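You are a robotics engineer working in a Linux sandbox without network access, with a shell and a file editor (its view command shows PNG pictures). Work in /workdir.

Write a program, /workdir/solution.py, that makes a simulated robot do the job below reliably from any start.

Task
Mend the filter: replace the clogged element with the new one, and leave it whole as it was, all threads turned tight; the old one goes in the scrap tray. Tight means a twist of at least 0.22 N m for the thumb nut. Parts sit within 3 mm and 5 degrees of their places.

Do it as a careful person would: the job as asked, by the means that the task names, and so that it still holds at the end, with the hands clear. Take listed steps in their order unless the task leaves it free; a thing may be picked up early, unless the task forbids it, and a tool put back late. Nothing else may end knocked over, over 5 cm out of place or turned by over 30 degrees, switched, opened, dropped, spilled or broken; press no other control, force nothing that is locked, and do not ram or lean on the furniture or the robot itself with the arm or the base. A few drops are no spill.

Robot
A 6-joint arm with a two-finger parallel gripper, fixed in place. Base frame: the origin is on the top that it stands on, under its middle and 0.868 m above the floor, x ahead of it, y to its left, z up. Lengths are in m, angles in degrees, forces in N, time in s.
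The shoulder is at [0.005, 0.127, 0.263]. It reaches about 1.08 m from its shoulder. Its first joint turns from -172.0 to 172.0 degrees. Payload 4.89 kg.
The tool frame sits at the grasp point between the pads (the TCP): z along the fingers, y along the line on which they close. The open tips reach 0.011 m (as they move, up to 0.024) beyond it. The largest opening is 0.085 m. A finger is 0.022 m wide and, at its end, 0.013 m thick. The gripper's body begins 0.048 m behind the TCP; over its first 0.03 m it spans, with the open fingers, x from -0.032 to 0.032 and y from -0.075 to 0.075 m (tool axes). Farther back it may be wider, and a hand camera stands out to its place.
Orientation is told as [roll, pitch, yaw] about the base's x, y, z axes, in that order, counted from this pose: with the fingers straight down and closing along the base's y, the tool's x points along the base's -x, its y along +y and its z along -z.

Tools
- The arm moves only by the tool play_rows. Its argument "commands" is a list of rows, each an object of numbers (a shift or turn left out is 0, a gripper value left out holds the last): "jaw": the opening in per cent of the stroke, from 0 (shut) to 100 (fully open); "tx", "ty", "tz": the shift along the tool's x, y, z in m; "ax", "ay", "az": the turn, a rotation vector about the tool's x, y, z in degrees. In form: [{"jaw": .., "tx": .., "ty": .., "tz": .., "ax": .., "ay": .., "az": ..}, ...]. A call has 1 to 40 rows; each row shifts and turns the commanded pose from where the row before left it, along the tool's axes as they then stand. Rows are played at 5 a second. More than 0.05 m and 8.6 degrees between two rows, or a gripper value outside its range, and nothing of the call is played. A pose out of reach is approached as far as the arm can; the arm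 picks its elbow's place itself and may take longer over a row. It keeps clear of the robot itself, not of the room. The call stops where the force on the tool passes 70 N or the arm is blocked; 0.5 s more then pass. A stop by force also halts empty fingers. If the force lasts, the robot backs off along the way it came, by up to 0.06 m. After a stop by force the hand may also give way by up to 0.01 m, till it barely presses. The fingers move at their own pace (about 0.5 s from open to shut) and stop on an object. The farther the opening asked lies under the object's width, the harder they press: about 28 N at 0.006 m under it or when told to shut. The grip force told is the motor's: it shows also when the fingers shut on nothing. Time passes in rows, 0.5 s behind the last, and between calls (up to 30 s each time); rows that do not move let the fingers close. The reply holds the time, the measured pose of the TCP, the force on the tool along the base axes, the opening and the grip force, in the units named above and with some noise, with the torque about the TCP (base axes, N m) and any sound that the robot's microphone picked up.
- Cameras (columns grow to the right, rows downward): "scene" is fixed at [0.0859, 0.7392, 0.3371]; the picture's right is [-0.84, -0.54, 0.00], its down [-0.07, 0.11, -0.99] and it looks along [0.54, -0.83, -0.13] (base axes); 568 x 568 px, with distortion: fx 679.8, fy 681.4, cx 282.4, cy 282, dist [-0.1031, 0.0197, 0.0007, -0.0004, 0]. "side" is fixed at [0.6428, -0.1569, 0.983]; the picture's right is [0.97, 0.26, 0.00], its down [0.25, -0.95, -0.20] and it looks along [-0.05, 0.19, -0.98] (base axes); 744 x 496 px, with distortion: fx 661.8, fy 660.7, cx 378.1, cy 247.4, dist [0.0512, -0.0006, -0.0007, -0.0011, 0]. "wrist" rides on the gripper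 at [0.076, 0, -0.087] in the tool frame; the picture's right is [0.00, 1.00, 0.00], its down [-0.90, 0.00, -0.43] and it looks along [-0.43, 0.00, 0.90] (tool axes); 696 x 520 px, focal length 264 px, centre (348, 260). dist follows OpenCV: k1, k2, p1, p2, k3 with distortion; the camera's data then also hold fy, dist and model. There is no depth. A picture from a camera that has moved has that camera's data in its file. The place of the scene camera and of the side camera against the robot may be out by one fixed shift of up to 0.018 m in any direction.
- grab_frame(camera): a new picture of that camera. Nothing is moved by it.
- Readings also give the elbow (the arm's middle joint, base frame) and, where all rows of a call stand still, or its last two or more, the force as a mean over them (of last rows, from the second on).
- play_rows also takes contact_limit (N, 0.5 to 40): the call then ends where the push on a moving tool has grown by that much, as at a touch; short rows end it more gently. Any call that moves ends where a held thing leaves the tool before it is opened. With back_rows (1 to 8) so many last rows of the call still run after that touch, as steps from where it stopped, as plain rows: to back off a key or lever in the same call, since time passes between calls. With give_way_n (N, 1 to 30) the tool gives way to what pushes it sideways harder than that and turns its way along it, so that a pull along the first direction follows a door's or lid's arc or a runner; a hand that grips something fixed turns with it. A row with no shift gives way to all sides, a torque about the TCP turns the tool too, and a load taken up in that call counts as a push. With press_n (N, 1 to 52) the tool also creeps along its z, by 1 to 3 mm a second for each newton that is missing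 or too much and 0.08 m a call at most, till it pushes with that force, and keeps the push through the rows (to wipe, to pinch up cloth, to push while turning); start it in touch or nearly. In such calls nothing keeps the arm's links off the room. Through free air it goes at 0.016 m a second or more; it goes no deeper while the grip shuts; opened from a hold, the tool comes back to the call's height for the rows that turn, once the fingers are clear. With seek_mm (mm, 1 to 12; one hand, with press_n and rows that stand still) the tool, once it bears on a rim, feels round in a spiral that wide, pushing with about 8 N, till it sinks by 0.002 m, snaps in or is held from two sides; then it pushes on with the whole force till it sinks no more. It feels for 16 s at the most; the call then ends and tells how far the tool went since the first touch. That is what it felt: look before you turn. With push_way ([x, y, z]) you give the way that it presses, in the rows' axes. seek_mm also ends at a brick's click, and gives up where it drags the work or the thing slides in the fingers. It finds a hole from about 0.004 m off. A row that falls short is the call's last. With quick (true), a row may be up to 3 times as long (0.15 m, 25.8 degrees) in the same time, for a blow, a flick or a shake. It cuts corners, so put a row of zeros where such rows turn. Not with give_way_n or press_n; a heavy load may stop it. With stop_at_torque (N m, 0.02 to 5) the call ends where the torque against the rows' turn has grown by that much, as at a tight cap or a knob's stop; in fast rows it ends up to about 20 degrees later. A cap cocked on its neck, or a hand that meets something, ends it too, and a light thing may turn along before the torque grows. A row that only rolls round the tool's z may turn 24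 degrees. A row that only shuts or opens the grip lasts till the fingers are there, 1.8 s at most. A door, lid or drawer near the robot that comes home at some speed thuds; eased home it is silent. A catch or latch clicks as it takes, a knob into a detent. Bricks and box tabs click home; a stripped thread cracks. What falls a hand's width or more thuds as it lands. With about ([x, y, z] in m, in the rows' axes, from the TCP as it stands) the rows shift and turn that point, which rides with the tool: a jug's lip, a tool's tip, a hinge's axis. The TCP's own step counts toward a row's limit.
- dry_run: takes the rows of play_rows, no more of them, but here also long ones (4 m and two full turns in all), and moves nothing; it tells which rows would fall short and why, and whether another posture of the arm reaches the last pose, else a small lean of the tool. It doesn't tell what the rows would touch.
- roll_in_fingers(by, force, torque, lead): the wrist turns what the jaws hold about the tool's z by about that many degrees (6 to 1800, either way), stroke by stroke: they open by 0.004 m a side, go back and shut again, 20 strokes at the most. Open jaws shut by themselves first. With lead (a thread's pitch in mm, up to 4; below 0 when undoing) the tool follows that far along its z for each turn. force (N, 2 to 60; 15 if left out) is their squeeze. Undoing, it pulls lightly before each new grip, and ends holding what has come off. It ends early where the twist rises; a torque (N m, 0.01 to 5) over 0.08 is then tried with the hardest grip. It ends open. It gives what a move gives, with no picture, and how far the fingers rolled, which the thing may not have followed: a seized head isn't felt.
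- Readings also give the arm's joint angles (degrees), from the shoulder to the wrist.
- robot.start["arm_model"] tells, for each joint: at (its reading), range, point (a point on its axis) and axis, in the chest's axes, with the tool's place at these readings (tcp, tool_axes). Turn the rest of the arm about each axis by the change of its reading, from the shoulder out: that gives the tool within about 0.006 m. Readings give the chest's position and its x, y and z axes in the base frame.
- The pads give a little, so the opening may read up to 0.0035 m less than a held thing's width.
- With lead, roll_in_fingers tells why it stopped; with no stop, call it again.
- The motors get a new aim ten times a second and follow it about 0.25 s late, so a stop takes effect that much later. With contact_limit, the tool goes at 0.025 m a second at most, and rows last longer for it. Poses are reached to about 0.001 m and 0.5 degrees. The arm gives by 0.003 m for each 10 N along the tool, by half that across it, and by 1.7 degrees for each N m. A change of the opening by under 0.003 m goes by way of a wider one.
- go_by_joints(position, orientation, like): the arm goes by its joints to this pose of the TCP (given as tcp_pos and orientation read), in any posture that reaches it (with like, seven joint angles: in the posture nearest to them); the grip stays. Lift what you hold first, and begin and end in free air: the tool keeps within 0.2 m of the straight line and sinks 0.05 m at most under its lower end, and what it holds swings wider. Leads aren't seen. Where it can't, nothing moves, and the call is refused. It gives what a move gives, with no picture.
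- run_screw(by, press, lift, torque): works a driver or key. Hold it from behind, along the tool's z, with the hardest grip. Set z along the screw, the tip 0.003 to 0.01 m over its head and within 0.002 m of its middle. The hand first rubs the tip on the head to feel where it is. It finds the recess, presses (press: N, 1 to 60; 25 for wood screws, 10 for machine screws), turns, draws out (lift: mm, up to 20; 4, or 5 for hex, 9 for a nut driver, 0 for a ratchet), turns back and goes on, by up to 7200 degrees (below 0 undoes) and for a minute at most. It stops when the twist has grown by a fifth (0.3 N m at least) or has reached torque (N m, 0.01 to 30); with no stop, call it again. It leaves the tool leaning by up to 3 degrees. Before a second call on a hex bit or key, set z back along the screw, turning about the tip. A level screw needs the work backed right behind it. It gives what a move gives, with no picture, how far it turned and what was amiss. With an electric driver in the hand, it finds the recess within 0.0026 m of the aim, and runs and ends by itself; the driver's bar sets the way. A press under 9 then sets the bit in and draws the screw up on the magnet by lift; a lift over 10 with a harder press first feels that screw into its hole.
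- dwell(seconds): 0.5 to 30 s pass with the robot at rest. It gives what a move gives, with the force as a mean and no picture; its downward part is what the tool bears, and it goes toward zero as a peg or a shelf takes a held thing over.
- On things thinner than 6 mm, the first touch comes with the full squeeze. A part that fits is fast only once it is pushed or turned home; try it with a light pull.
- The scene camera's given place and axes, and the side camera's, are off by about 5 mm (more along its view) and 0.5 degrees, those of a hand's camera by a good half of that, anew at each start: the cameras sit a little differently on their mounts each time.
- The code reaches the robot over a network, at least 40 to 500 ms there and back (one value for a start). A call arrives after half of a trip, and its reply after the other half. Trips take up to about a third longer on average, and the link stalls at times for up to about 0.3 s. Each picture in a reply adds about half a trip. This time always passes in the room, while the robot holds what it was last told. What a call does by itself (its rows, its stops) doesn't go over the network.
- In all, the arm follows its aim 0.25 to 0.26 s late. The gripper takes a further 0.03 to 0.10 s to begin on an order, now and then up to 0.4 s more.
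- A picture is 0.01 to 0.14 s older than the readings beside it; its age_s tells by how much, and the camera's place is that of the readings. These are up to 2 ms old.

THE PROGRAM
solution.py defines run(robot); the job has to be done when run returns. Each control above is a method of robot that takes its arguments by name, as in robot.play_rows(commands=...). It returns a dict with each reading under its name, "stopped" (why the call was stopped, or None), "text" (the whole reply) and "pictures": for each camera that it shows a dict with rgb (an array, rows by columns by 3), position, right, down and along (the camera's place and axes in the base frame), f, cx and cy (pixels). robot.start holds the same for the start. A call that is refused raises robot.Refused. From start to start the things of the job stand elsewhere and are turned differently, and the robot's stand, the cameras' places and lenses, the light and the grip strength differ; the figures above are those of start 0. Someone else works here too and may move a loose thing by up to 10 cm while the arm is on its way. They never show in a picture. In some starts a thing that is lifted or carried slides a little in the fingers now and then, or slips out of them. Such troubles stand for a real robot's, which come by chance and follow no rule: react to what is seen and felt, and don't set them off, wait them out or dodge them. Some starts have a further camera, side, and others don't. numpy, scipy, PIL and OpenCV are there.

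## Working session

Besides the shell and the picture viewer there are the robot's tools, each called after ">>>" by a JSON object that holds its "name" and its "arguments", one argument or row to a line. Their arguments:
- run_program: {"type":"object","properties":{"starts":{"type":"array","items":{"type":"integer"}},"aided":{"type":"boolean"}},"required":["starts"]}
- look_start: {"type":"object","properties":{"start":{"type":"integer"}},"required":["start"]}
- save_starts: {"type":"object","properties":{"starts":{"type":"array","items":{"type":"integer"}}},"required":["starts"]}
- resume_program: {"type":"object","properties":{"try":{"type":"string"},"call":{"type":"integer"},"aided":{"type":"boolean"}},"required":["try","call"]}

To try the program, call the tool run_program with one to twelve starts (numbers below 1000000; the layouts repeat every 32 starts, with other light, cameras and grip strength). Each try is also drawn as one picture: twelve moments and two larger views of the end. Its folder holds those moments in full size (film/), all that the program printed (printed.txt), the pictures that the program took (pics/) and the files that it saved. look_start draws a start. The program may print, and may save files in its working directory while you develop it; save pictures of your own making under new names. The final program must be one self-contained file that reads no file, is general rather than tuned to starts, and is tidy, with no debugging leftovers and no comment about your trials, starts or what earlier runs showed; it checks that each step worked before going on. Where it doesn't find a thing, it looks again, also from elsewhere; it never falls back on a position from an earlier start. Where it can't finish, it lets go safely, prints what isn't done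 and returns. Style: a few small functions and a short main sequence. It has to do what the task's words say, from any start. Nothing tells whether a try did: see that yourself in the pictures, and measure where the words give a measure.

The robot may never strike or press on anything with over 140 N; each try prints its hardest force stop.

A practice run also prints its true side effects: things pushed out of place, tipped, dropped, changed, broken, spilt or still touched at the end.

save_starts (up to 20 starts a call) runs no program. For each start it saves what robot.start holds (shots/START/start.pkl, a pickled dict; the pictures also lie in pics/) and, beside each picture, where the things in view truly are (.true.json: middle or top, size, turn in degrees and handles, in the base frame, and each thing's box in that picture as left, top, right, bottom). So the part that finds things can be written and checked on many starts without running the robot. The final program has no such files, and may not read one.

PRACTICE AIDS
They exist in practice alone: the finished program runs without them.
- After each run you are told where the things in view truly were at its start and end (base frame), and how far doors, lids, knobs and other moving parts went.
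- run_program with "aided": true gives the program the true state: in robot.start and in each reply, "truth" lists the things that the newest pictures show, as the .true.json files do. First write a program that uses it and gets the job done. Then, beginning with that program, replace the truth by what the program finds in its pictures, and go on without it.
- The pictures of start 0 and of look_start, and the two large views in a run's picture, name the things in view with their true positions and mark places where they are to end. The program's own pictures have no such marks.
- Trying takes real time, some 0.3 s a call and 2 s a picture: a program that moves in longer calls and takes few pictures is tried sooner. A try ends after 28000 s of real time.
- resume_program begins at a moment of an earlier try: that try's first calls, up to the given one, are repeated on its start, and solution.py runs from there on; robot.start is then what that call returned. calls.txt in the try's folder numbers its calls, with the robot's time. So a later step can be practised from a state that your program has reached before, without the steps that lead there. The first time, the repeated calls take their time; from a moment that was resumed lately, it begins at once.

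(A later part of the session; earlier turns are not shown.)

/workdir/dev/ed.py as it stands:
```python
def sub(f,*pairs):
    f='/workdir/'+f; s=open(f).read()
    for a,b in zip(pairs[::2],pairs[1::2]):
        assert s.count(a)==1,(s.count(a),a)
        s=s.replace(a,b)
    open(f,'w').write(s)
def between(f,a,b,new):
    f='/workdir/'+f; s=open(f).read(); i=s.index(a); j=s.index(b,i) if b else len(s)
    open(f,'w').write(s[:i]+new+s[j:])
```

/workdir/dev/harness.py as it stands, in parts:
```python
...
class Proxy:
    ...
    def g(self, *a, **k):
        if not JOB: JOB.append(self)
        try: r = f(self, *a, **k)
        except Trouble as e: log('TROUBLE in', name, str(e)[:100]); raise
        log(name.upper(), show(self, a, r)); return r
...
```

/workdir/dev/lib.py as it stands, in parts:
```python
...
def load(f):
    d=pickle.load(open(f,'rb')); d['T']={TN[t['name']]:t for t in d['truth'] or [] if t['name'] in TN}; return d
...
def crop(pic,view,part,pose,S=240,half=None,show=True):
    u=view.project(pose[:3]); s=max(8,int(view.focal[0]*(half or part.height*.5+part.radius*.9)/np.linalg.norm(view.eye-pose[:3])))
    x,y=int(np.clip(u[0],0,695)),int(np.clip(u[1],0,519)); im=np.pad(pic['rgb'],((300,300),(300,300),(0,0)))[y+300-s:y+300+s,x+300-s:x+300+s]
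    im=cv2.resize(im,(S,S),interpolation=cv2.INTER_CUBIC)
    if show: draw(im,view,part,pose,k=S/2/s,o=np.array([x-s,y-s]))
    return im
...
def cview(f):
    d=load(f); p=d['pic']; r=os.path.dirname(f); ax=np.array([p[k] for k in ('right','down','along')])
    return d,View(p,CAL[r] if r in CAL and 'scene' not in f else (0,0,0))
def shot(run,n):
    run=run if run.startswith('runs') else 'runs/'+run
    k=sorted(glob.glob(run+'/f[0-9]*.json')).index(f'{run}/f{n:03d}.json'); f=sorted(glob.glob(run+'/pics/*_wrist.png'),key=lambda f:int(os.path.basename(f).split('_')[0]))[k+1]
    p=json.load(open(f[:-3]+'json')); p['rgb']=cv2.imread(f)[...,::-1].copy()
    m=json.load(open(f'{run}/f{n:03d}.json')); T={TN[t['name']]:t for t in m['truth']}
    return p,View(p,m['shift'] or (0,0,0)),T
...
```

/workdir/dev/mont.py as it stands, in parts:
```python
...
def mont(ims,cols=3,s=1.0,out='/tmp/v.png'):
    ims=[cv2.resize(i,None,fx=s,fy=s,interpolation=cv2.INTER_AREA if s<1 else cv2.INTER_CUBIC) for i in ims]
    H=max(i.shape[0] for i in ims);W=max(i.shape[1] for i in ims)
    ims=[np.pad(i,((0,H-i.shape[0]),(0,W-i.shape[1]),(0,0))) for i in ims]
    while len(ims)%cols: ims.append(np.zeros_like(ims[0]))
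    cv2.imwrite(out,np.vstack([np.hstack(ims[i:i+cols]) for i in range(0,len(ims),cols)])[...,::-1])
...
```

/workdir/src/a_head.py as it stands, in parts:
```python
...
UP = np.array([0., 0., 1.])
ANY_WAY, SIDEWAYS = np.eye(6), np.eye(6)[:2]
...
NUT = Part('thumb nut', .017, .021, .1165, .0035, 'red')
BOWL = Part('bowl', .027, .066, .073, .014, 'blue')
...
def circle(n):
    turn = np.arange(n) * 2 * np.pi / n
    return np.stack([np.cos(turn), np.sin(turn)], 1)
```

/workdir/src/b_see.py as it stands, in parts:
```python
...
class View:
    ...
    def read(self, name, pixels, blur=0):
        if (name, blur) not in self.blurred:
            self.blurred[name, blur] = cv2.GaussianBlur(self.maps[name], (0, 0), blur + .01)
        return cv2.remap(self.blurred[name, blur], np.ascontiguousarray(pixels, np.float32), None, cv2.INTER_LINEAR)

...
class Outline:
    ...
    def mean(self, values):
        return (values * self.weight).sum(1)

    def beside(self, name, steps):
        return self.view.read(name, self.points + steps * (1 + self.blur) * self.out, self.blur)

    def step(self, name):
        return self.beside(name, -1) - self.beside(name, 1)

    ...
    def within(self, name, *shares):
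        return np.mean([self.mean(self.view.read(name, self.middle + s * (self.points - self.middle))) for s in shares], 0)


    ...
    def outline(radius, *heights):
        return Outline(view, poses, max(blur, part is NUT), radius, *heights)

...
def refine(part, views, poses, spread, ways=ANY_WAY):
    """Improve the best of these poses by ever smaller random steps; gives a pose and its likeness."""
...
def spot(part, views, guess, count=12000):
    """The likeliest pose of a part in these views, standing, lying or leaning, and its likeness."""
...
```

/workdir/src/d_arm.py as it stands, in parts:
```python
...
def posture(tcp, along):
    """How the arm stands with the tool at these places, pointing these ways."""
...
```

```bash
cd /workdir; grep -v '^ ' runs/015_start48/log.txt | tail -n +11 | cut -c1-150 | sed 's/ the commanded pose.*//'; grep -E 'blocked|left the' runs/015_start48/log.txt | grep '^ ' | cut -c1-260
```

```text
SURVEY ([0.8, 0.015, 0.0], 'shift', [-3.1, -1.1, 0.6], 'err [-0.4, 0.5, 0.5] tilt 0/0')
SPOT thumb nut [18, 20] [0.8, 0.015, 0.117, 0.0, 0.0, 1.0] 0.92 err [-0.4, -0.1, 0.9] tilt 0/0 2s
PICK ('thumb nut', 'hold', [0.001, -0.0, 0.017, 0.0, 0.0, -1.0], 'err [0.2, -0.5, 6.4] tilt 0/1')
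FIT check_hold thumb nut [30] [0.5, -0.1, -4.6] 0.6 err [-0.2, -0.3, 1.4] tilt 0/1
PUT [0.912, 0.047, 0.01]
BRING ('thumb nut', 'bench', None)
SPOT thumb nut [37, 39] [0.911, 0.046, 0.01, 0.0, 0.0, 1.0] 0.86 err [0.2, -0.6, -0.5] tilt 0/0 4s
BRING ('thumb nut', 'bench', True)
SPOT bowl [41, 43] [0.799, 0.015, 0.073, 0.0, 0.0, 1.0] 0.41 err [-0.9, 0.1, 0.2] tilt 0/0 1s
PICK ('bowl', 'hold', [0.001, -0.0, 0.024, 0.0, 0.0, -1.0], 'err [-0.2, -0.0, 0.5] tilt 0/0')
FIT check_hold bowl [50] [1.7, -0.0, -1.5] 0.67 err [0.4, 0.5, -0.4] tilt 0/0
PUT [0.896, 0.119, 0.033]
BRING ('bowl', 'bench', None)
SPOT bowl [57, 59] [0.897, 0.119, 0.033, 0.0, 0.0, 1.0] 0.63 err [-0.1, 0.6, 0.0] tilt 0/0 2s
BRING ('bowl', 'bench', True)
SPOT clogged element [61, 63] [0.802, 0.015, 0.065, 0.0, 0.0, 1.0] 0.52 err [1.7, -0.3, -1.8] tilt 0/0 3s
PICK ('clogged element', 'hold', [-0.0, -0.0, 0.022, 0.0, 0.0, -1.0], 'err [-0.1, 1.2, -1.5] tilt 0/0')
FIT check_hold clogged element [71] [-0.1, 0.0, 2.2] 0.3 err [-0.5, -1.0, 0.1] tilt 0/0
PUT [0.632, 0.01, 0.031]
BRING ('clogged element', 'tray', None)
SPOT clogged element [78, 80] [0.635, 0.012, 0.032, -0.061, -0.031, 0.998] 0.44 err [2.0, 0.3, 1.0] tilt 4/0 4s
BRING ('clogged element', 'tray', True)
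SPOT new element [83, 85] [1.012, -0.007, 0.027, 0.0, 0.0, 1.0] 0.82 err [2.0, -1.0, 0.0] tilt 0/0 4s
FIT pick new element [88] [-1.4, 1.6, 0.0] 0.6 err [0.6, 0.5, 0.0] tilt 0/0
PICK ('new element', 'hold', [0.004, 0.0, 0.022, -0.342, 0.0, -0.94], 'err [-0.8, -0.4, -0.2] tilt 0/0')
FIT check_hold new element [93] [5.8, -1.6, -4.1] 0.59 err [4.8, -1.6, -3.1] tilt 0/0
PUT [0.8, 0.015, 0.067]
BRING ('new element', 'filter', None)
SPOT new element [101, 103] [0.799, 0.016, 0.068, 0.0, 0.0, 1.0] 0.83 err [-0.1, 0.7, 1.2] tilt 0/0 3s
BRING ('new element', 'filter', True)
SPOT bowl [105, 107] [0.898, 0.119, 0.033, 0.0, 0.0, 1.0] 0.59 err [0.9, 1.1, 0.0] tilt 0/0 2s
FIT pick bowl [110] [-1.0, -0.1, 0.0] 0.75 err [-0.1, 1.0, 0.0] tilt 0/0
PICK ('bowl', 'hold', [-0.0, -0.0, 0.024, 0.0, 0.0, -1.0], 'err [0.0, 0.9, 0.1] tilt 0/0')
FIT check_hold bowl [115] [-0.1, 0.0, 1.0] 0.75 err [-0.4, -0.1, 0.4] tilt 0/0
PUT [0.8, 0.015, 0.073]
BRING ('bowl', 'filter', None)
SPOT bowl [123, 125] [0.8, 0.015, 0.072, 0.0, 0.0, 1.0] 0.48 err [0.3, 0.8, -0.9] tilt 0/0 1s
BRING ('bowl', 'filter', True)
SPOT thumb nut [127, 129] [0.912, 0.048, 0.01, 0.0, 0.0, 1.0] 0.9 err [1.3, 0.8, -0.5] tilt 0/0 3s
FIT pick thumb nut [132] [-1.9, -0.5, 0.0] 0.85 err [-0.6, 0.3, -0.5] tilt 0/0
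PICK ('thumb nut', 'hold', [-0.0, 0.0, 0.015, 0.0, 0.0, -1.0], 'err [-0.8, -0.8, -0.1] tilt 0/1')
TROUBLE in put stopped in row 8: the held thing left the tool;
TROUBLE in bring stopped in row 8: the held thing left the tool;
TROUBLE in tighten stopped in row 8: the held thing left the tool;
SPOT thumb nut [142, 144] [0.924, 0.122, 0.01, 0.0, 0.0, 1.0] 0.76 err [-1.2, -0.7, -0.5] tilt 0/180 3s
SPOT thumb nut [146, 148] [0.924, 0.123, 0.008, 0.262, 0.12, 0.958] 0.7 err [-1.2, 0.3, -2.5] tilt 17/180 4s
FIT pick thumb nut [151] [-0.2, -1.1, 0.0] 0.55 err [-1.3, -0.8, -2.5] tilt 17/180
PICK ('thumb nut', 'hold', [0.001, 0.0, 0.019, -0.342, 0.0, -0.94], 'err [-1.1, -0.0, -2.2] tilt 17/180')
TROUBLE in put stopped in row 5: the held thing left the tool;
TROUBLE in bring stopped in row 5: the held thing left the tool;
TROUBLE in tighten stopped in row 5: the held thing left the tool;
SPOT thumb nut [161, 163] [0.928, 0.131, 0.01, 0.0, 0.0, -1.0] 0.66 err [2.7, 1.0, -0.5] tilt 180/180 5s
FIT pick thumb nut [166] [-0.6, 0.6, 0.0] 0.55 err [2.0, 1.6, -0.5] tilt 180/180
TROUBLE in pick stopped in row 7: the arm was blocked (forearm on something outside);
TROUBLE in bring stopped in row 7: the arm was blocked (forearm on something outside);
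TROUBLE in tighten stopped in row 7: the arm was blocked (forearm on something outside);
SPOT thumb nut [174, 176] [0.928, 0.131, 0.01, 0.0, 0.0, -1.0] 0.63 err [2.6, 0.7, -0.5] tilt 180/180 4s
FIT pick thumb nut [179] [-2.3, 0.1, 0.0] 0.56 err [0.3, 0.8, -0.5] tilt 180/180
TROUBLE in pick stopped in row 7: the arm was blocked (forearm on something outside);
TROUBLE in bring stopped in row 7: the arm was blocked (forearm on something outside);
TROUBLE in tighten stopped in row 7: the arm was blocked (forearm on something outside);
SPOT thumb nut [187, 189] [0.926, 0.13, 0.007, 0.252, 0.132, 0.959] 0.64 err [0.9, -0.4, -3.7] tilt 17/180 4s
FIT pick thumb nut [192] [-0.8, -0.3, 0.0] 0.53 err [0.1, -0.6, -3.7] tilt 17/180
PICK ('thumb nut', 'hold', [0.001, -0.0, 0.019, -0.342, 0.0, -0.94], 'err [-1.3, 0.0, -4.2] tilt 17/180')
FIT check_hold thumb nut [197] [26.4, -0.2, -22.8] 0.27 err [-1.5, 1.2, -5.0] tilt 0/180
TROUBLE in put stopped in row 1: the held thing left the tool;
TROUBLE in bring stopped in row 1: the held thing left the tool;
TROUBLE in tighten stopped in row 1: the held thing left the tool;
SPOT thumb nut [204, 206] [0.953, 0.118, 0.01, 0.0, 0.0, 1.0] 0.69 err [-1.8, 0.5, -0.5] tilt 0/180 3s
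SPOT thumb nut [208, 210] [0.955, 0.118, 0.008, 0.249, -0.036, 0.968] 0.72 err [-0.4, 0.3, -3.1] tilt 15/180 4s
FIT pick thumb nut [213] [-1.3, -0.2, 0.0] 0.54 err [-1.8, 0.1, -3.1] tilt 15/180
PICK ('thumb nut', 'hold', [-0.007, -0.0, 0.019, -0.342, 0.0, -0.94], 'err [-1.6, 0.3, -2.8] tilt 15/179')
FIT check_hold thumb nut [218] [-5.5, -0.0, 1.7] 0.3 err [-5.4, 0.1, -2.5] tilt 0/166
PUT [0.928, 0.103, 0.01]
BRING ('thumb nut', 'filter', None)
TIGHTEN False
SPOT thumb nut [225, 227] [0.936, 0.104, 0.01, 0.0, 0.0, -1.0] 0.63 err [1.9, 0.5, -0.5] tilt 180/180 3s
FIT pick thumb nut [230] [-2.2, 1.2, 0.0] 0.88 err [-0.3, 1.7, -0.5] tilt 180/180
TROUBLE in pick something is in the way of the fingers at the thumb nut
TROUBLE in bring something is in the way of the fingers at the thumb nut
TROUBLE in tighten something is in the way of the fingers at the thumb nut
SPOT thumb nut [238, 240] [0.933, 0.103, 0.007, 0.229, -0.021, 0.973] 0.69 err [-0.8, 0.2, -4.0] tilt 13/180 3s
FIT pick thumb nut [243] [1.0, 1.2, 0.0] 0.53 err [0.2, 1.3, -4.0] tilt 13/180
PICK ('thumb nut', 'hold', [0.001, -0.0, 0.019, -0.342, 0.0, -0.94], 'err [0.7, 0.6, -3.6] tilt 13/177')
FIT check_hold thumb nut [248] [-5.8, -0.0, 2.1] 0.35 err [-5.4, 0.2, -2.2] tilt 0/167
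PUT [0.928, 0.095, 0.01]
BRING ('thumb nut', 'filter', None)
TIGHTEN False
SPOT thumb nut [255, 257] [0.934, 0.096, 0.01, 0.0, 0.0, -1.0] 0.64 err [1.3, 0.2, -0.5] tilt 180/180 4s
FIT pick thumb nut [260] [-1.9, 0.4, 0.0] 0.87 err [-0.7, 0.5, -0.5] tilt 180/180
TROUBLE in pick something is in the way of the fingers at the thumb nut
TROUBLE in bring something is in the way of the fingers at the thumb nut
TROUBLE in tighten something is in the way of the fingers at the thumb nut
SPOT thumb nut [268, 270] [0.931, 0.096, 0.01, 0.0, 0.0, 1.0] 0.63 err [-2.0, -0.5, -0.5] tilt 0/180 4s
FIT pick thumb nut [273] [-1.7, 1.1, 0.0] 0.66 err [-3.8, 0.6, -0.5] tilt 0/180
PICK ('thumb nut', 'hold', [-0.001, -0.0, 0.017, 0.0, 0.0, -1.0], 'err [-3.6, 0.5, -0.1] tilt 0/178')
FIT check_hold thumb nut [278] [1.3, -0.3, -3.1] 0.44 err [-0.4, 0.3, -4.6] tilt 0/177
PUT [0.8, 0.015, 0.124]
BRING ('thumb nut', 'filter', None)
TIGHTEN False
 136 play  8 t 439.9 [0.8184, 0.0223, 0.155] [0.1, -0.5, -15.0] F [0.1, -0.3, 0.0] 0.02 gap 0.0 j [-8.5, 43.7, 6.3]   stopped in row 8: the held thing left the tool; the commanded pose is now the measured one
 155 play  5 t 474.8 [0.913, 0.1183, 0.0455] [0.0, -20.0, -0.2] F [-0.1, 0.1, -0.2] -0.03 gap 0.0 j [-1.1, 59.4, -0.9]   stopped in row 5: the held thing left the tool; the commanded pose is now the measured one
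 168 play {'contact_limit': 5} 23 t 500.6 [0.9224, 0.1283, 0.108] [0.0, -61.4, 0.1] F [-0.3, -0.4, -0.4] 0.04 gap 0.0558 j [-0.4, 62.6, -0.3]   stopped in row 7: the arm was blocked (forearm on something outside); the commanded pose i
 181 play {'contact_limit': 5} 22 t 527.5 [0.9234, 0.1306, 0.1062] [0.1, -61.4, -0.1] F [-0.6, 0.0, -0.5] -0.01 gap 0.0558 j [-0.3, 62.8, -0.1]   stopped in row 7: the arm was blocked (forearm on something outside); the commanded pose i
 198 play  1 t 557.9 [0.921, 0.1192, 0.0466] [-0.2, -20.3, -0.1] F [0.0, 0.5, 0.3] -0.01 gap 0.0001 j [-1.0, 60.2, -1.0]   stopped in row 1: the held thing left the tool; the commanded pose is now the measured one
```

View /workdir/runs/015_start48/film.png

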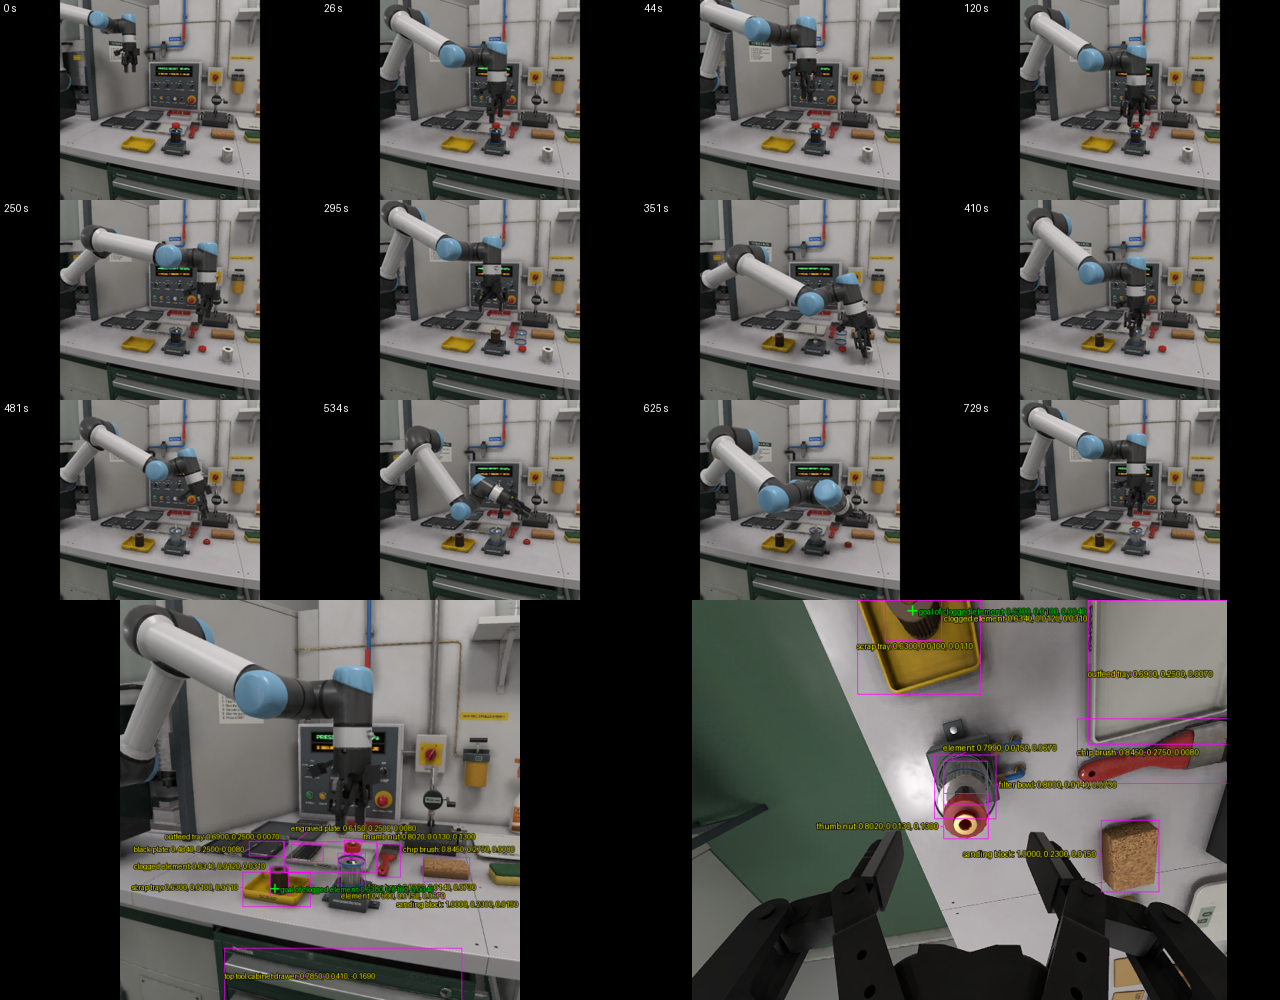

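```bash
cd /workdir; cat dev/mont.py; cat > /tmp/a.py <<'EOF'
exec(open('/workdir/dev/lib.py').read())
ims=[]
for r,n in [('015_start48',k) for k in (37,39,132,146,148,151,161,163,197,230,248,278)]:
    p,v,T=shot(r,n); t=T[NUT]; ims.append(crop(p,v,NUT,np.r_[t['centre'],UP],show=False))
print(T[NUT])
mont(ims,6)
EOF
python /tmp/a.py
```

```text
import sys,pickle,cv2,numpy as np
def mont(ims,cols=3,s=1.0,out='/tmp/v.png'):
    ims=[cv2.resize(i,None,fx=s,fy=s,interpolation=cv2.INTER_AREA if s<1 else cv2.INTER_CUBIC) for i in ims]
    H=max(i.shape[0] for i in ims);W=max(i.shape[1] for i in ims)
    ims=[np.pad(i,((0,H-i.shape[0]),(0,W-i.shape[1]),(0,0))) for i in ims]
    while len(ims)%cols: ims.append(np.zeros_like(ims[0]))
    cv2.imwrite(out,np.vstack([np.hstack(ims[i:i+cols]) for i in range(0,len(ims),cols)])[...,::-1])
if __name__=='__main__':
    mont([pickle.load(open(f,'rb'))['pic']['rgb'] for f in sys.argv[3:]],int(sys.argv[1]),float(sys.argv[2]))
{'name': 'thumb nut', 'centre': [0.802, 0.015, 0.14], 'size': [0.035, 0.033, 0.021], 'yaw': -73.0, 'tilt': 177, 'foot_top_z': [0.129, 0.152]}
```

View /tmp/v.png

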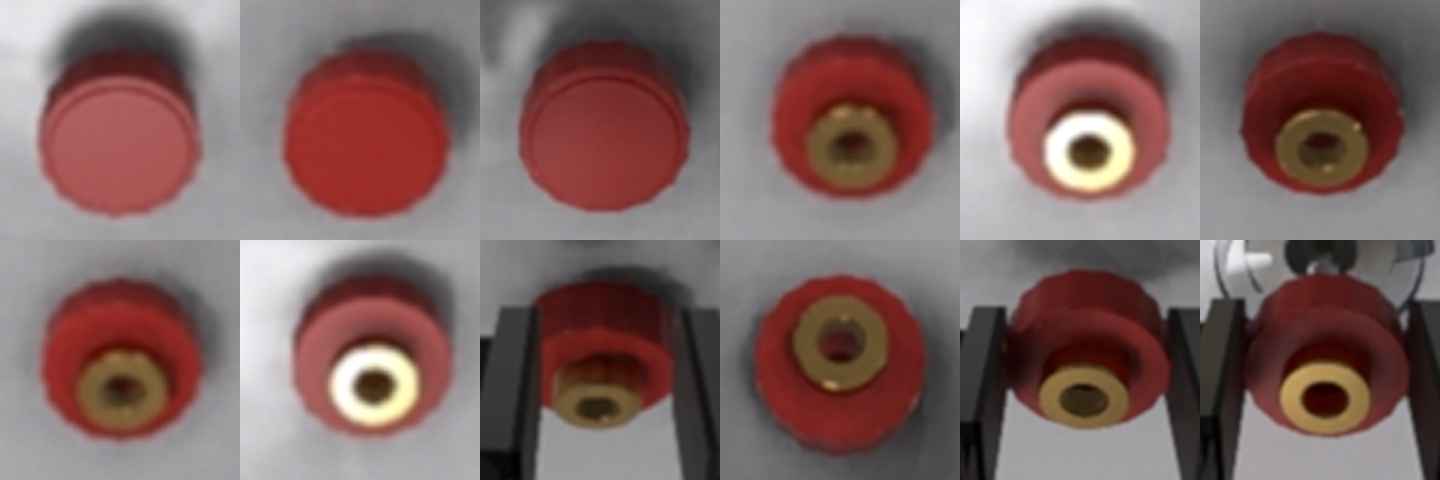

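```bash
cd /workdir; for n in 167 229 231 232 259 262; do grep "^ $n " runs/015_start48/log.txt | cut -c1-220; done; python - <<'EOF'
exec(open('/workdir/dev/lib.py').read())
for tcp,o in (([0.9224, 0.1283, 0.108],[0.0, -61.4, 0.1]),):
    ax=Rotation.from_euler('xyz',o,degrees=True).as_matrix()*[-1,1,-1]; print(posture(np.array(tcp),ax[:,2]))
s=pickle.load(open('shots/16/start.pkl','rb')); print(s['arm_model'])
EOF
grep -n '' runs/015_start48/calls.txt | sed -n '168,169p;232,233p' | cut -c1-300; ls runs/015_start48/film; for s in 47 41 53; do grep -E 'PICK|check_hold' runs/015_start$s/log.txt | cut -c1-120 | grep -E 'new el|nut'; grep seek runs/015_start$s/log.txt | cut -c1-260 | sed 's/.*} 8 //' ; done
```

```text
 167 play  1 t 497.9 [0.9141, 0.1321, 0.0969] [0.3, -59.9, -0.1] F [-0.6, 0.6, 0.5] -0.02 gap 0.0558 j [-0.2, 62.6, 0.0]   
 229 play  15 t 614.1 [0.932, 0.0884, 0.0532] [0.3, 59.7, -105.1] F [0.5, -1.3, 0.2] -0.01 gap 0.0565 j [-17.2, 69.4, 85.9]   
 231 play  1 t 615.4 [0.9294, 0.09, 0.0536] [0.0, 60.2, -105.3] F [0.2, 0.6, 0.1] -0.01 gap 0.0565 j [-17.2, 69.2, 85.9]   
 232 play {'contact_limit': 5} 12 t 618.3 [0.9304, 0.0903, 0.0188] [0.0, 60.2, -105.2] F [-1.2, -0.1, 0.8] -0.03 gap 0.0565 j [-17.2, 72.6, 85.9]   stopped in row 11: the force on the tool changed by as much as was asked
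 259 play  15 t 667.9 [0.9309, 0.081, 0.0541] [0.6, 59.8, -104.6] F [-0.1, -0.1, 0.2] 0.0 gap 0.0562 j [-17.8, 69.1, 84.4]   
 262 play {'contact_limit': 5} 12 t 672.1 [0.9283, 0.0816, 0.019] [0.2, 59.9, -104.8] F [-0.2, 0.0, 0.1] -0.01 gap 0.0562 j [-17.8, 72.3, 84.3]   stopped in row 11: the force on the tool changed by as much as was asked; 
Posture(pan=np.float64(-0.5356875131082418), lift=np.float64(62.66295555323746), stretch=np.float64(0.6140984812132941), link=array([-0.47869365,  0.00447568, -0.87797059]), wrist=array([[ 0.70992844,  0.12792917,  0.22384343],
       [ 0.66205908,  0.12837673,  0.13604637],
       [ 0.66080626, -0.00561741,  0.13604637]]))
168:168 500.6 s play_rows
169:169 501.8 s play_rows
232:232 618.3 s play_rows
233:233 619.5 s play_rows
00_0s.png
01_26s.png
02_44s.png
03_120s.png
04_250s.png
05_295s.png
06_351s.png
07_410s.png
08_481s.png
09_534s.png
10_625s.png
11_729s.png
PICK ('thumb nut', 'hold', [0.001, 0.0, 0.019, 0.0, 0.0, -1.0], 'err [1.3, -1.3, 3.7] tilt 0/1')
FIT check_hold thumb nut [30] [2.0, -0.5, -2.3] 0.69 err [1.6, 0.5, 1.4] tilt 0/1
PICK ('new element', 'hold', [0.006, -0.0, 0.02, -0.5, 0.0, -0.866], 'err [-2.0, 0.0, 0.6] tilt 1/0')
FIT check_hold new element [93] [2.7, -0.7, 1.1] 0.74 err [0.3, -0.8, 2.0] tilt 1/0
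PICK ('thumb nut', 'hold', [-0.001, -0.0, 0.017, 0.0, 0.0, -1.0], 'err [0.8, -0.8, -1.2] tilt 0/1')
FIT check_hold thumb nut [137] [-0.3, 0.1, -0.4] 0.5 err [0.2, 0.8, -1.6] tilt 0/1
t 399.6 [0.7917, 0.0163, 0.0884] [0.4, -29.5, -14.9] F [0.3, 0.2, 0.7] 0.02 gap 0.0396 j [-8.3, 43.5, 5.8]   stopped in row 8: it sank and bear
t 449.4 [0.7987, 0.0151, 0.0981] [0.0, 0.1, -14.9] F [-0.4, 0.3, -0.1] -0.01 gap 0.0558 j [-9.3, 45.5, 5.7]   stopped in row 8: it sank an
t 492.7 [0.799, 0.0153, 0.1399] [0.1, -0.3, -14.9] F [-0.8, -0.2, 0.2] 0.01 gap 0.0346 j [-9.3, 42.4, 5.7]   stopped in row 8: it sank and b
PICK ('thumb nut', 'hold', [-0.001, -0.0, 0.016, 0.0, 0.0, -1.0], 'err [0.0, 1.1, 7.0] tilt 0/1')
FIT check_hold thumb nut [30] [-0.3, 0.1, -5.6] 0.7 err [-0.3, 0.1, -0.5] tilt 0/1
PICK ('new element', 'hold', [0.005, 0.0, 0.021, -0.5, 0.0, -0.866], 'err [1.5, 0.5, 0.3] tilt 0/0')
FIT check_hold new element [93] [0.2, -0.0, -1.3] 0.88 err [2.1, -1.3, -0.4] tilt 0/0
PICK ('thumb nut', 'hold', [0.001, -0.0, 0.016, 0.0, 0.0, -1.0], 'err [-0.8, 0.7, -0.6] tilt 0/2')
FIT check_hold thumb nut [137] [1.6, -0.4, -0.3] 0.57 err [0.1, -0.0, -0.0] tilt 0/2
t 365.9 [0.7947, 0.0165, 0.0879] [0.4, -31.2, -14.3] F [0.2, 0.4, 0.6] 0.0 gap 0.0406 j [-8.3, 43.9, 5.1]   stopped in row 8: it sank and bears
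t 410.2 [0.8002, 0.0155, 0.0987] [-0.1, -0.8, -15.2] F [1.1, -1.1, -0.1] -0.02 gap 0.0557 j [-9.1, 45.4, 6.1]   stopped in row 8: it sank and bears again, or 
t 444.8 [0.799, 0.0161, 0.1407] [-0.3, 0.2, -14.7] F [1.0, 0.1, 0.3] -0.02 gap 0.0347 j [-9.2, 42.6, 5.5]   stopped in row 8: it sank and be
PICK ('thumb nut', 'hold', [0.001, 0.0, 0.016, 0.0, 0.0, -1.0], 'err [0.4, -0.4, 8.8] tilt 1/2')
FIT check_hold thumb nut [30] [-1.2, 1.3, -8.4] 0.39 err [-1.5, 1.8, 0.3] tilt 0/2
PICK ('new element', 'hold', [0.001, -0.0, 0.022, 0.0, 0.0, -1.0], 'err [-0.8, 0.4, 0.4] tilt 0/0')
FIT check_hold new element [101] [3.5, -0.9, -1.0] 0.56 err [1.0, -0.7, -0.0] tilt 0/0
PICK ('thumb nut', 'hold', [0.001, -0.0, 0.017, 0.0, 0.0, -1.0], 'err [-0.0, 1.0, -0.0] tilt 0/1')
FIT check_hold thumb nut [145] [1.5, -0.4, -0.0] 0.6 err [-0.4, 1.1, 0.1] tilt 0/1
t 417.7 [0.7997, 0.0158, 0.0906] [-0.3, -0.3, -14.9] F [0.0, -0.6, 0.7] 0.0 gap 0.0405 j [-9.2, 46.1, 5.7]   stopped in row 8: it sank and 
t 459.9 [0.8015, 0.0167, 0.0975] [0.1, 0.2, -15.2] F [-0.2, -1.1, 0.4] -0.03 gap 0.0554 j [-9.3, 45.8, 5.9]   stopped in row 8: it sank and b
t 497.5 [0.8004, 0.0159, 0.1402] [-0.3, -0.2, -15.1] F [-0.8, 0.5, 0.1] -0.05 gap 0.035 j [-9.1, 42.4, 6.0]   stopped in row 8: it sank and bears again, or iTraceback (most recent call last):
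  File "<stdin>", line 4, in <module>
KeyError: 'arm_model'
```

```bash
cd /workdir; for s in 47 41 48 53; do echo $s; grep -E '^ (24|25|26|27|28) ' runs/015_start$s/log.txt | sed -E 's/\{.*\}//' | cut -c1-150;  grep -E "roll.*torque" runs/015_start$s/log.txt | sed -E 's/\{.*\}//' | cut -c1-150; done
```

```text
47
 24 play  8 t 67.5 [0.801, 0.0133, 0.1337] [0.3, 0.1, -15.2] F [-0.5, 0.5, -0.7] 0.0 gap 0.0559 j [-9.4, 43.1, 5.8]   
 25 roll  0 t 131.5 [0.8006, 0.0148, 0.1365] [-0.5, -0.5, 145.0] F [-0.5, -0.4, -1.0] 0.01 gap 0.0517 j [-9.5, 42.8, -154.5]  -880.0 
 26 roll  0 t 206.8 [0.8016, 0.0155, 0.1417] [0.2, -0.6, 144.7] F [-0.7, -0.5, -1.4] 0.04 gap 0.0517 j [-9.2, 42.6, -153.9]  -900.0 
 27 roll  0 t 251.0 [0.8006, 0.0133, 0.1512] [0.3, -0.3, 144.9] F [-0.2, 0.6, -0.3] 0.01 gap 0.0341 j [-9.3, 42.1, -154.1]  -540.0 it has come off its
 28 play  2 t 252.4 [0.8006, 0.0133, 0.1512] [0.3, -0.3, 144.9] F [0.0, 0.6, 0.3] 0.01 gap 0.0341 j [-9.3, 42.1, -154.1]   
 151 roll  0 t 572.5 [0.8004, 0.0151, 0.1432] [-0.5, -0.3, -159.2] F [0.7, 0.5, 0.8] -0.01 gap 0.0503 j [-9.4, 42.5, 150.0]  1050.0 
 152 roll  0 t 632.9 [0.8003, 0.0157, 0.1419] [0.1, 0.3, -159.8] F [-0.3, 0.7, 0.5] 0.05 gap 0.0503 j [-9.3, 42.3, 150.6]  900.0 
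 153 roll  0 t 665.7 [0.8004, 0.0153, 0.1425] [-0.3, -0.4, 31.4] F [0.7, -0.3, 0.4] 0.0 gap 0.0503 j [-9.2, 42.2, -40.5]  208.0 the twist at the wrist
41
 24 play  8 t 56.2 [0.7996, 0.0151, 0.1328] [0.2, 0.0, -15.1] F [-0.2, -0.3, -1.3] 0.04 gap 0.0561 j [-9.4, 43.0, 5.7]   
 25 roll  0 t 119.7 [0.7985, 0.0145, 0.138] [-0.3, -0.2, 145.1] F [-0.1, 0.6, -0.2] 0.01 gap 0.0515 j [-9.4, 42.5, -154.5]  -880.0 
 26 roll  0 t 194.4 [0.7998, 0.0152, 0.1437] [0.2, -0.2, 145.3] F [-0.3, -0.1, 0.5] 0.01 gap 0.0515 j [-9.2, 42.3, -154.4]  -900.0 
 27 roll  0 t 238.0 [0.8005, 0.0157, 0.1522] [-0.1, 0.1, 145.3] F [-0.6, -0.2, -0.6] -0.06 gap 0.0349 j [-9.3, 41.6, -154.6]  -540.0 it has come off i
 28 play  2 t 238.9 [0.8005, 0.0157, 0.1522] [-0.1, 0.1, 145.3] F [-0.3, 0.0, -0.6] 0.02 gap 0.0349 j [-9.3, 41.6, -154.6]   
 151 roll  0 t 523.7 [0.7997, 0.0158, 0.1391] [0.4, 0.2, -159.9] F [-0.7, 0.9, 0.6] 0.0 gap 0.051 j [-9.2, 42.5, 150.8]  1050.0 
 152 roll  0 t 592.5 [0.8, 0.014, 0.1399] [-0.1, -0.5, -160.0] F [0.1, -0.5, 0.6] 0.02 gap 0.0504 j [-9.2, 42.9, 150.9]  1080.0 
 153 roll  0 t 613.6 [0.7996, 0.0154, 0.1395] [0.3, 0.4, 37.6] F [0.2, 0.0, 0.3] 0.01 gap 0.0504 j [-9.3, 42.7, -47.0]  31.0 the twist at the wrist ro
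48
 24 play  8 t 56.6 [0.801, 0.0153, 0.1336] [0.1, 0.1, -15.2] F [0.6, -0.4, 0.0] -0.01 gap 0.0562 j [-9.3, 43.1, 5.9]   
 25 roll  0 t 119.5 [0.7987, 0.0161, 0.1394] [-0.6, -0.5, 144.7] F [1.0, 0.0, 1.4] -0.01 gap 0.0515 j [-9.5, 42.6, -154.3]  -880.0 
 26 roll  0 t 193.4 [0.8014, 0.0147, 0.1446] [0.4, -0.3, 145.0] F [-0.3, -1.1, -0.2] -0.01 gap 0.0515 j [-9.2, 42.5, -154.2]  -900.0 
 27 roll  0 t 236.8 [0.7992, 0.0154, 0.1512] [0.4, 0.0, 144.9] F [-1.3, -0.2, -0.6] 0.01 gap 0.0346 j [-9.2, 41.8, -154.1]  -540.0 it has come off its
 28 play  2 t 237.8 [0.7992, 0.0154, 0.1511] [0.4, 0.0, 144.9] F [0.7, 0.1, -0.9] -0.01 gap 0.0346 j [-9.2, 41.8, -154.1]   
53
 24 play  8 t 58.1 [0.8018, 0.0149, 0.132] [0.1, 0.0, -14.9] F [0.3, 1.2, -0.1] 0.0 gap 0.0558 j [-9.2, 43.2, 5.7]   
 25 roll  0 t 121.6 [0.7991, 0.0142, 0.1367] [-0.3, -0.6, 145.0] F [0.3, 0.2, -0.1] -0.01 gap 0.0516 j [-9.4, 42.8, -154.5]  -880.0 
 26 roll  0 t 196.0 [0.8015, 0.0162, 0.1425] [1.0, -0.5, 144.9] F [0.5, 0.4, -0.7] 0.0 gap 0.0516 j [-9.0, 42.8, -153.9]  -900.0 
 27 roll  0 t 267.2 [0.8006, 0.0152, 0.1549] [0.2, -0.8, 144.9] F [-0.2, -0.8, -0.5] 0.04 gap 0.0347 j [-9.3, 41.9, -154.2]  -900.0 it has come off it
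 28 play  2 t 268.2 [0.8006, 0.0152, 0.155] [0.2, -0.8, 144.9] F [0.3, 0.1, 0.5] -0.04 gap 0.0347 j [-9.3, 41.9, -154.2]   
 159 roll  0 t 575.0 [0.7995, 0.0141, 0.1383] [0.2, 0.2, -159.4] F [-0.1, 0.2, -0.7] 0.01 gap 0.0507 j [-9.3, 42.4, 150.2]  1050.0 
 160 roll  0 t 634.4 [0.7998, 0.014, 0.1383] [-0.5, -0.5, -159.7] F [1.7, 0.0, 0.7] 0.0 gap 0.0505 j [-9.4, 42.8, 150.4]  900.0 
 161 roll  0 t 668.3 [0.7991, 0.0149, 0.1393] [0.6, 0.5, 33.7] F [-0.6, 0.2, 0.2] 0.0 gap 0.0498 j [-9.3, 42.8, -43.0]  208.0 the twist at the wrist r
```

```bash
cd /workdir; cat > /tmp/e1.py <<'EOF'
exec(open('/workdir/dev/ed.py').read())
between('src/b_see.py', "        knob, collar = outline", "    if part is BOWL:", '''        knob, collar = outline(part.radius, top - .013, top - .001), outline(.009, -top, -top + .003)
        brass = (1 - collar.within('red', .5, .85)) * (.6 + .4 * collar.within('yellow', .5, .85))
        face = np.where(facing < .35, brass, knob.within('red', .15, .35, .55) ** 2)
        edge = knob.mean(np.tanh(knob.step('redness') / .3) * (1 - knob.beside('red', 2.5)))
        return edge * (.1 + .5 * knob.within('red', .8) + .5 * face)
''')
EOF
python /tmp/e1.py; cat > /tmp/a.py <<'EOF'
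exec(open('/workdir/dev/lib.py').read())
ims=[]
for r,ns in [('015_start48',k) for k in ((37,39),(18,20),(142,144),(146,148),(161,163),(187,189),(208,210),(225,227),(238,240),(268,270))]:
    S=[shot(r,n) for n in ns]; t=S[-1][2][NUT]; g=np.r_[t['centre'],UP]
    p,s=spot(NUT,[x[1] for x in S],g+[.01,.01,0,0,0,0]); print(ns,np.round((p-g)[:3]*1000,1),round(np.degrees(np.arccos(np.clip(p[5],-1,1)))),t['tilt'],round(s,2),
      'other way', round(refine(NUT,[x[1] for x in S],p*[1,1,1,-1,-1,-1],.003,SIDEWAYS)[1],2))
fs=sorted(glob.glob('runs/010_start54/s*_lost.pkl')); print(fs)
D=[cview(f) for f in fs[:2]]; t=D[-1][0]['T'][NUT]; g=np.r_[t['centre'],UP]
p,s=spot(NUT,[x[1] for x in D],g); print(np.round((p-g)[:3]*1000,1),np.round(p[3:],2),t,s)
EOF
python /tmp/a.py
```

```text
(37, 39) [ 0.2 -0.6 -0.5] 0 0 0.86 other way 0.31
(18, 20) [-0.4 -0.1  1. ] 0 0 0.91 other way 0.41
(142, 144) [ 2.9  0.8 -0.5] 180 180 0.72 other way 0.48
(146, 148) [ 0.9  0.9 -0.5] 180 180 0.61 other way 0.39
(161, 163) [ 2.2  0.7 -0.5] 180 180 0.69 other way 0.34
(187, 189) [ 2.5  0.2 -0.5] 180 180 0.56 other way 0.31
(208, 210) [ 1.7  0.4 -0.5] 180 180 0.64 other way 0.4
(225, 227) [ 1.6  0.6 -0.5] 180 180 0.65 other way 0.39
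(238, 240) [ 0.9  0.3 -0.5] 180 180 0.65 other way 0.36
(268, 270) [-1.3 -0.7  4.5] 174 180 0.69 other way 0.28
['runs/010_start54/s22_lost.pkl', 'runs/010_start54/s23_lost.pkl', 'runs/010_start54/s25_lost.pkl', 'runs/010_start54/s26_lost.pkl']
[-98.  145.6   0. ] [-0.95 -0.31 -0.  ] {'name': 'thumb nut', 'centre': [0.943, 0.032, 0.017], 'size': [0.035, 0.033, 0.021], 'yaw': 70.0, 'tilt': 90, 'foot_top_z': [-0.007, 0.04]} 0.6997268
```

```bash
cd /workdir; cat > /tmp/a.py <<'EOF'
exec(open('/workdir/dev/lib.py').read())
fs=sorted(glob.glob('runs/010_start54/s*_lost.pkl')); D=[cview(f) for f in fs]; ims=[]
for a in (0,2):
    t=D[a+1][0]['T'][NUT]; g=np.r_[t['centre'],UP]
    p,s=spot(NUT,[x[1] for x in D[a:a+2]],g); print(np.round(p,3),[D[a+i][0]['T'][NUT]['centre'] for i in (0,1)],s)
    q,s=refine(NUT,[x[1] for x in D[a:a+2]],np.c_[np.tile(g[:3],(12,1)),circle(12),np.zeros(12)],.004); print(np.round(q,3),s)
    for d,v in D[a:a+2]: ims+=[crop(d['pic'],v,NUT,p,half=.05),crop(d['pic'],v,NUT,q)]
mont(ims,4)
EOF
python /tmp/a.py
```

```text
[ 0.845  0.178  0.017 -0.952 -0.306 -0.   ] [[0.943, 0.032, 0.017], [0.943, 0.032, 0.017]] 0.69972175
[ 0.95   0.03   0.015  0.796 -0.517  0.316] 0.6851469
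[ 0.947  0.028  0.02   0.766 -0.455  0.454] [[0.943, 0.032, 0.017], [0.943, 0.032, 0.017]] 0.7659506
[ 0.951  0.029  0.014  0.776 -0.463  0.428] 0.77164614
```

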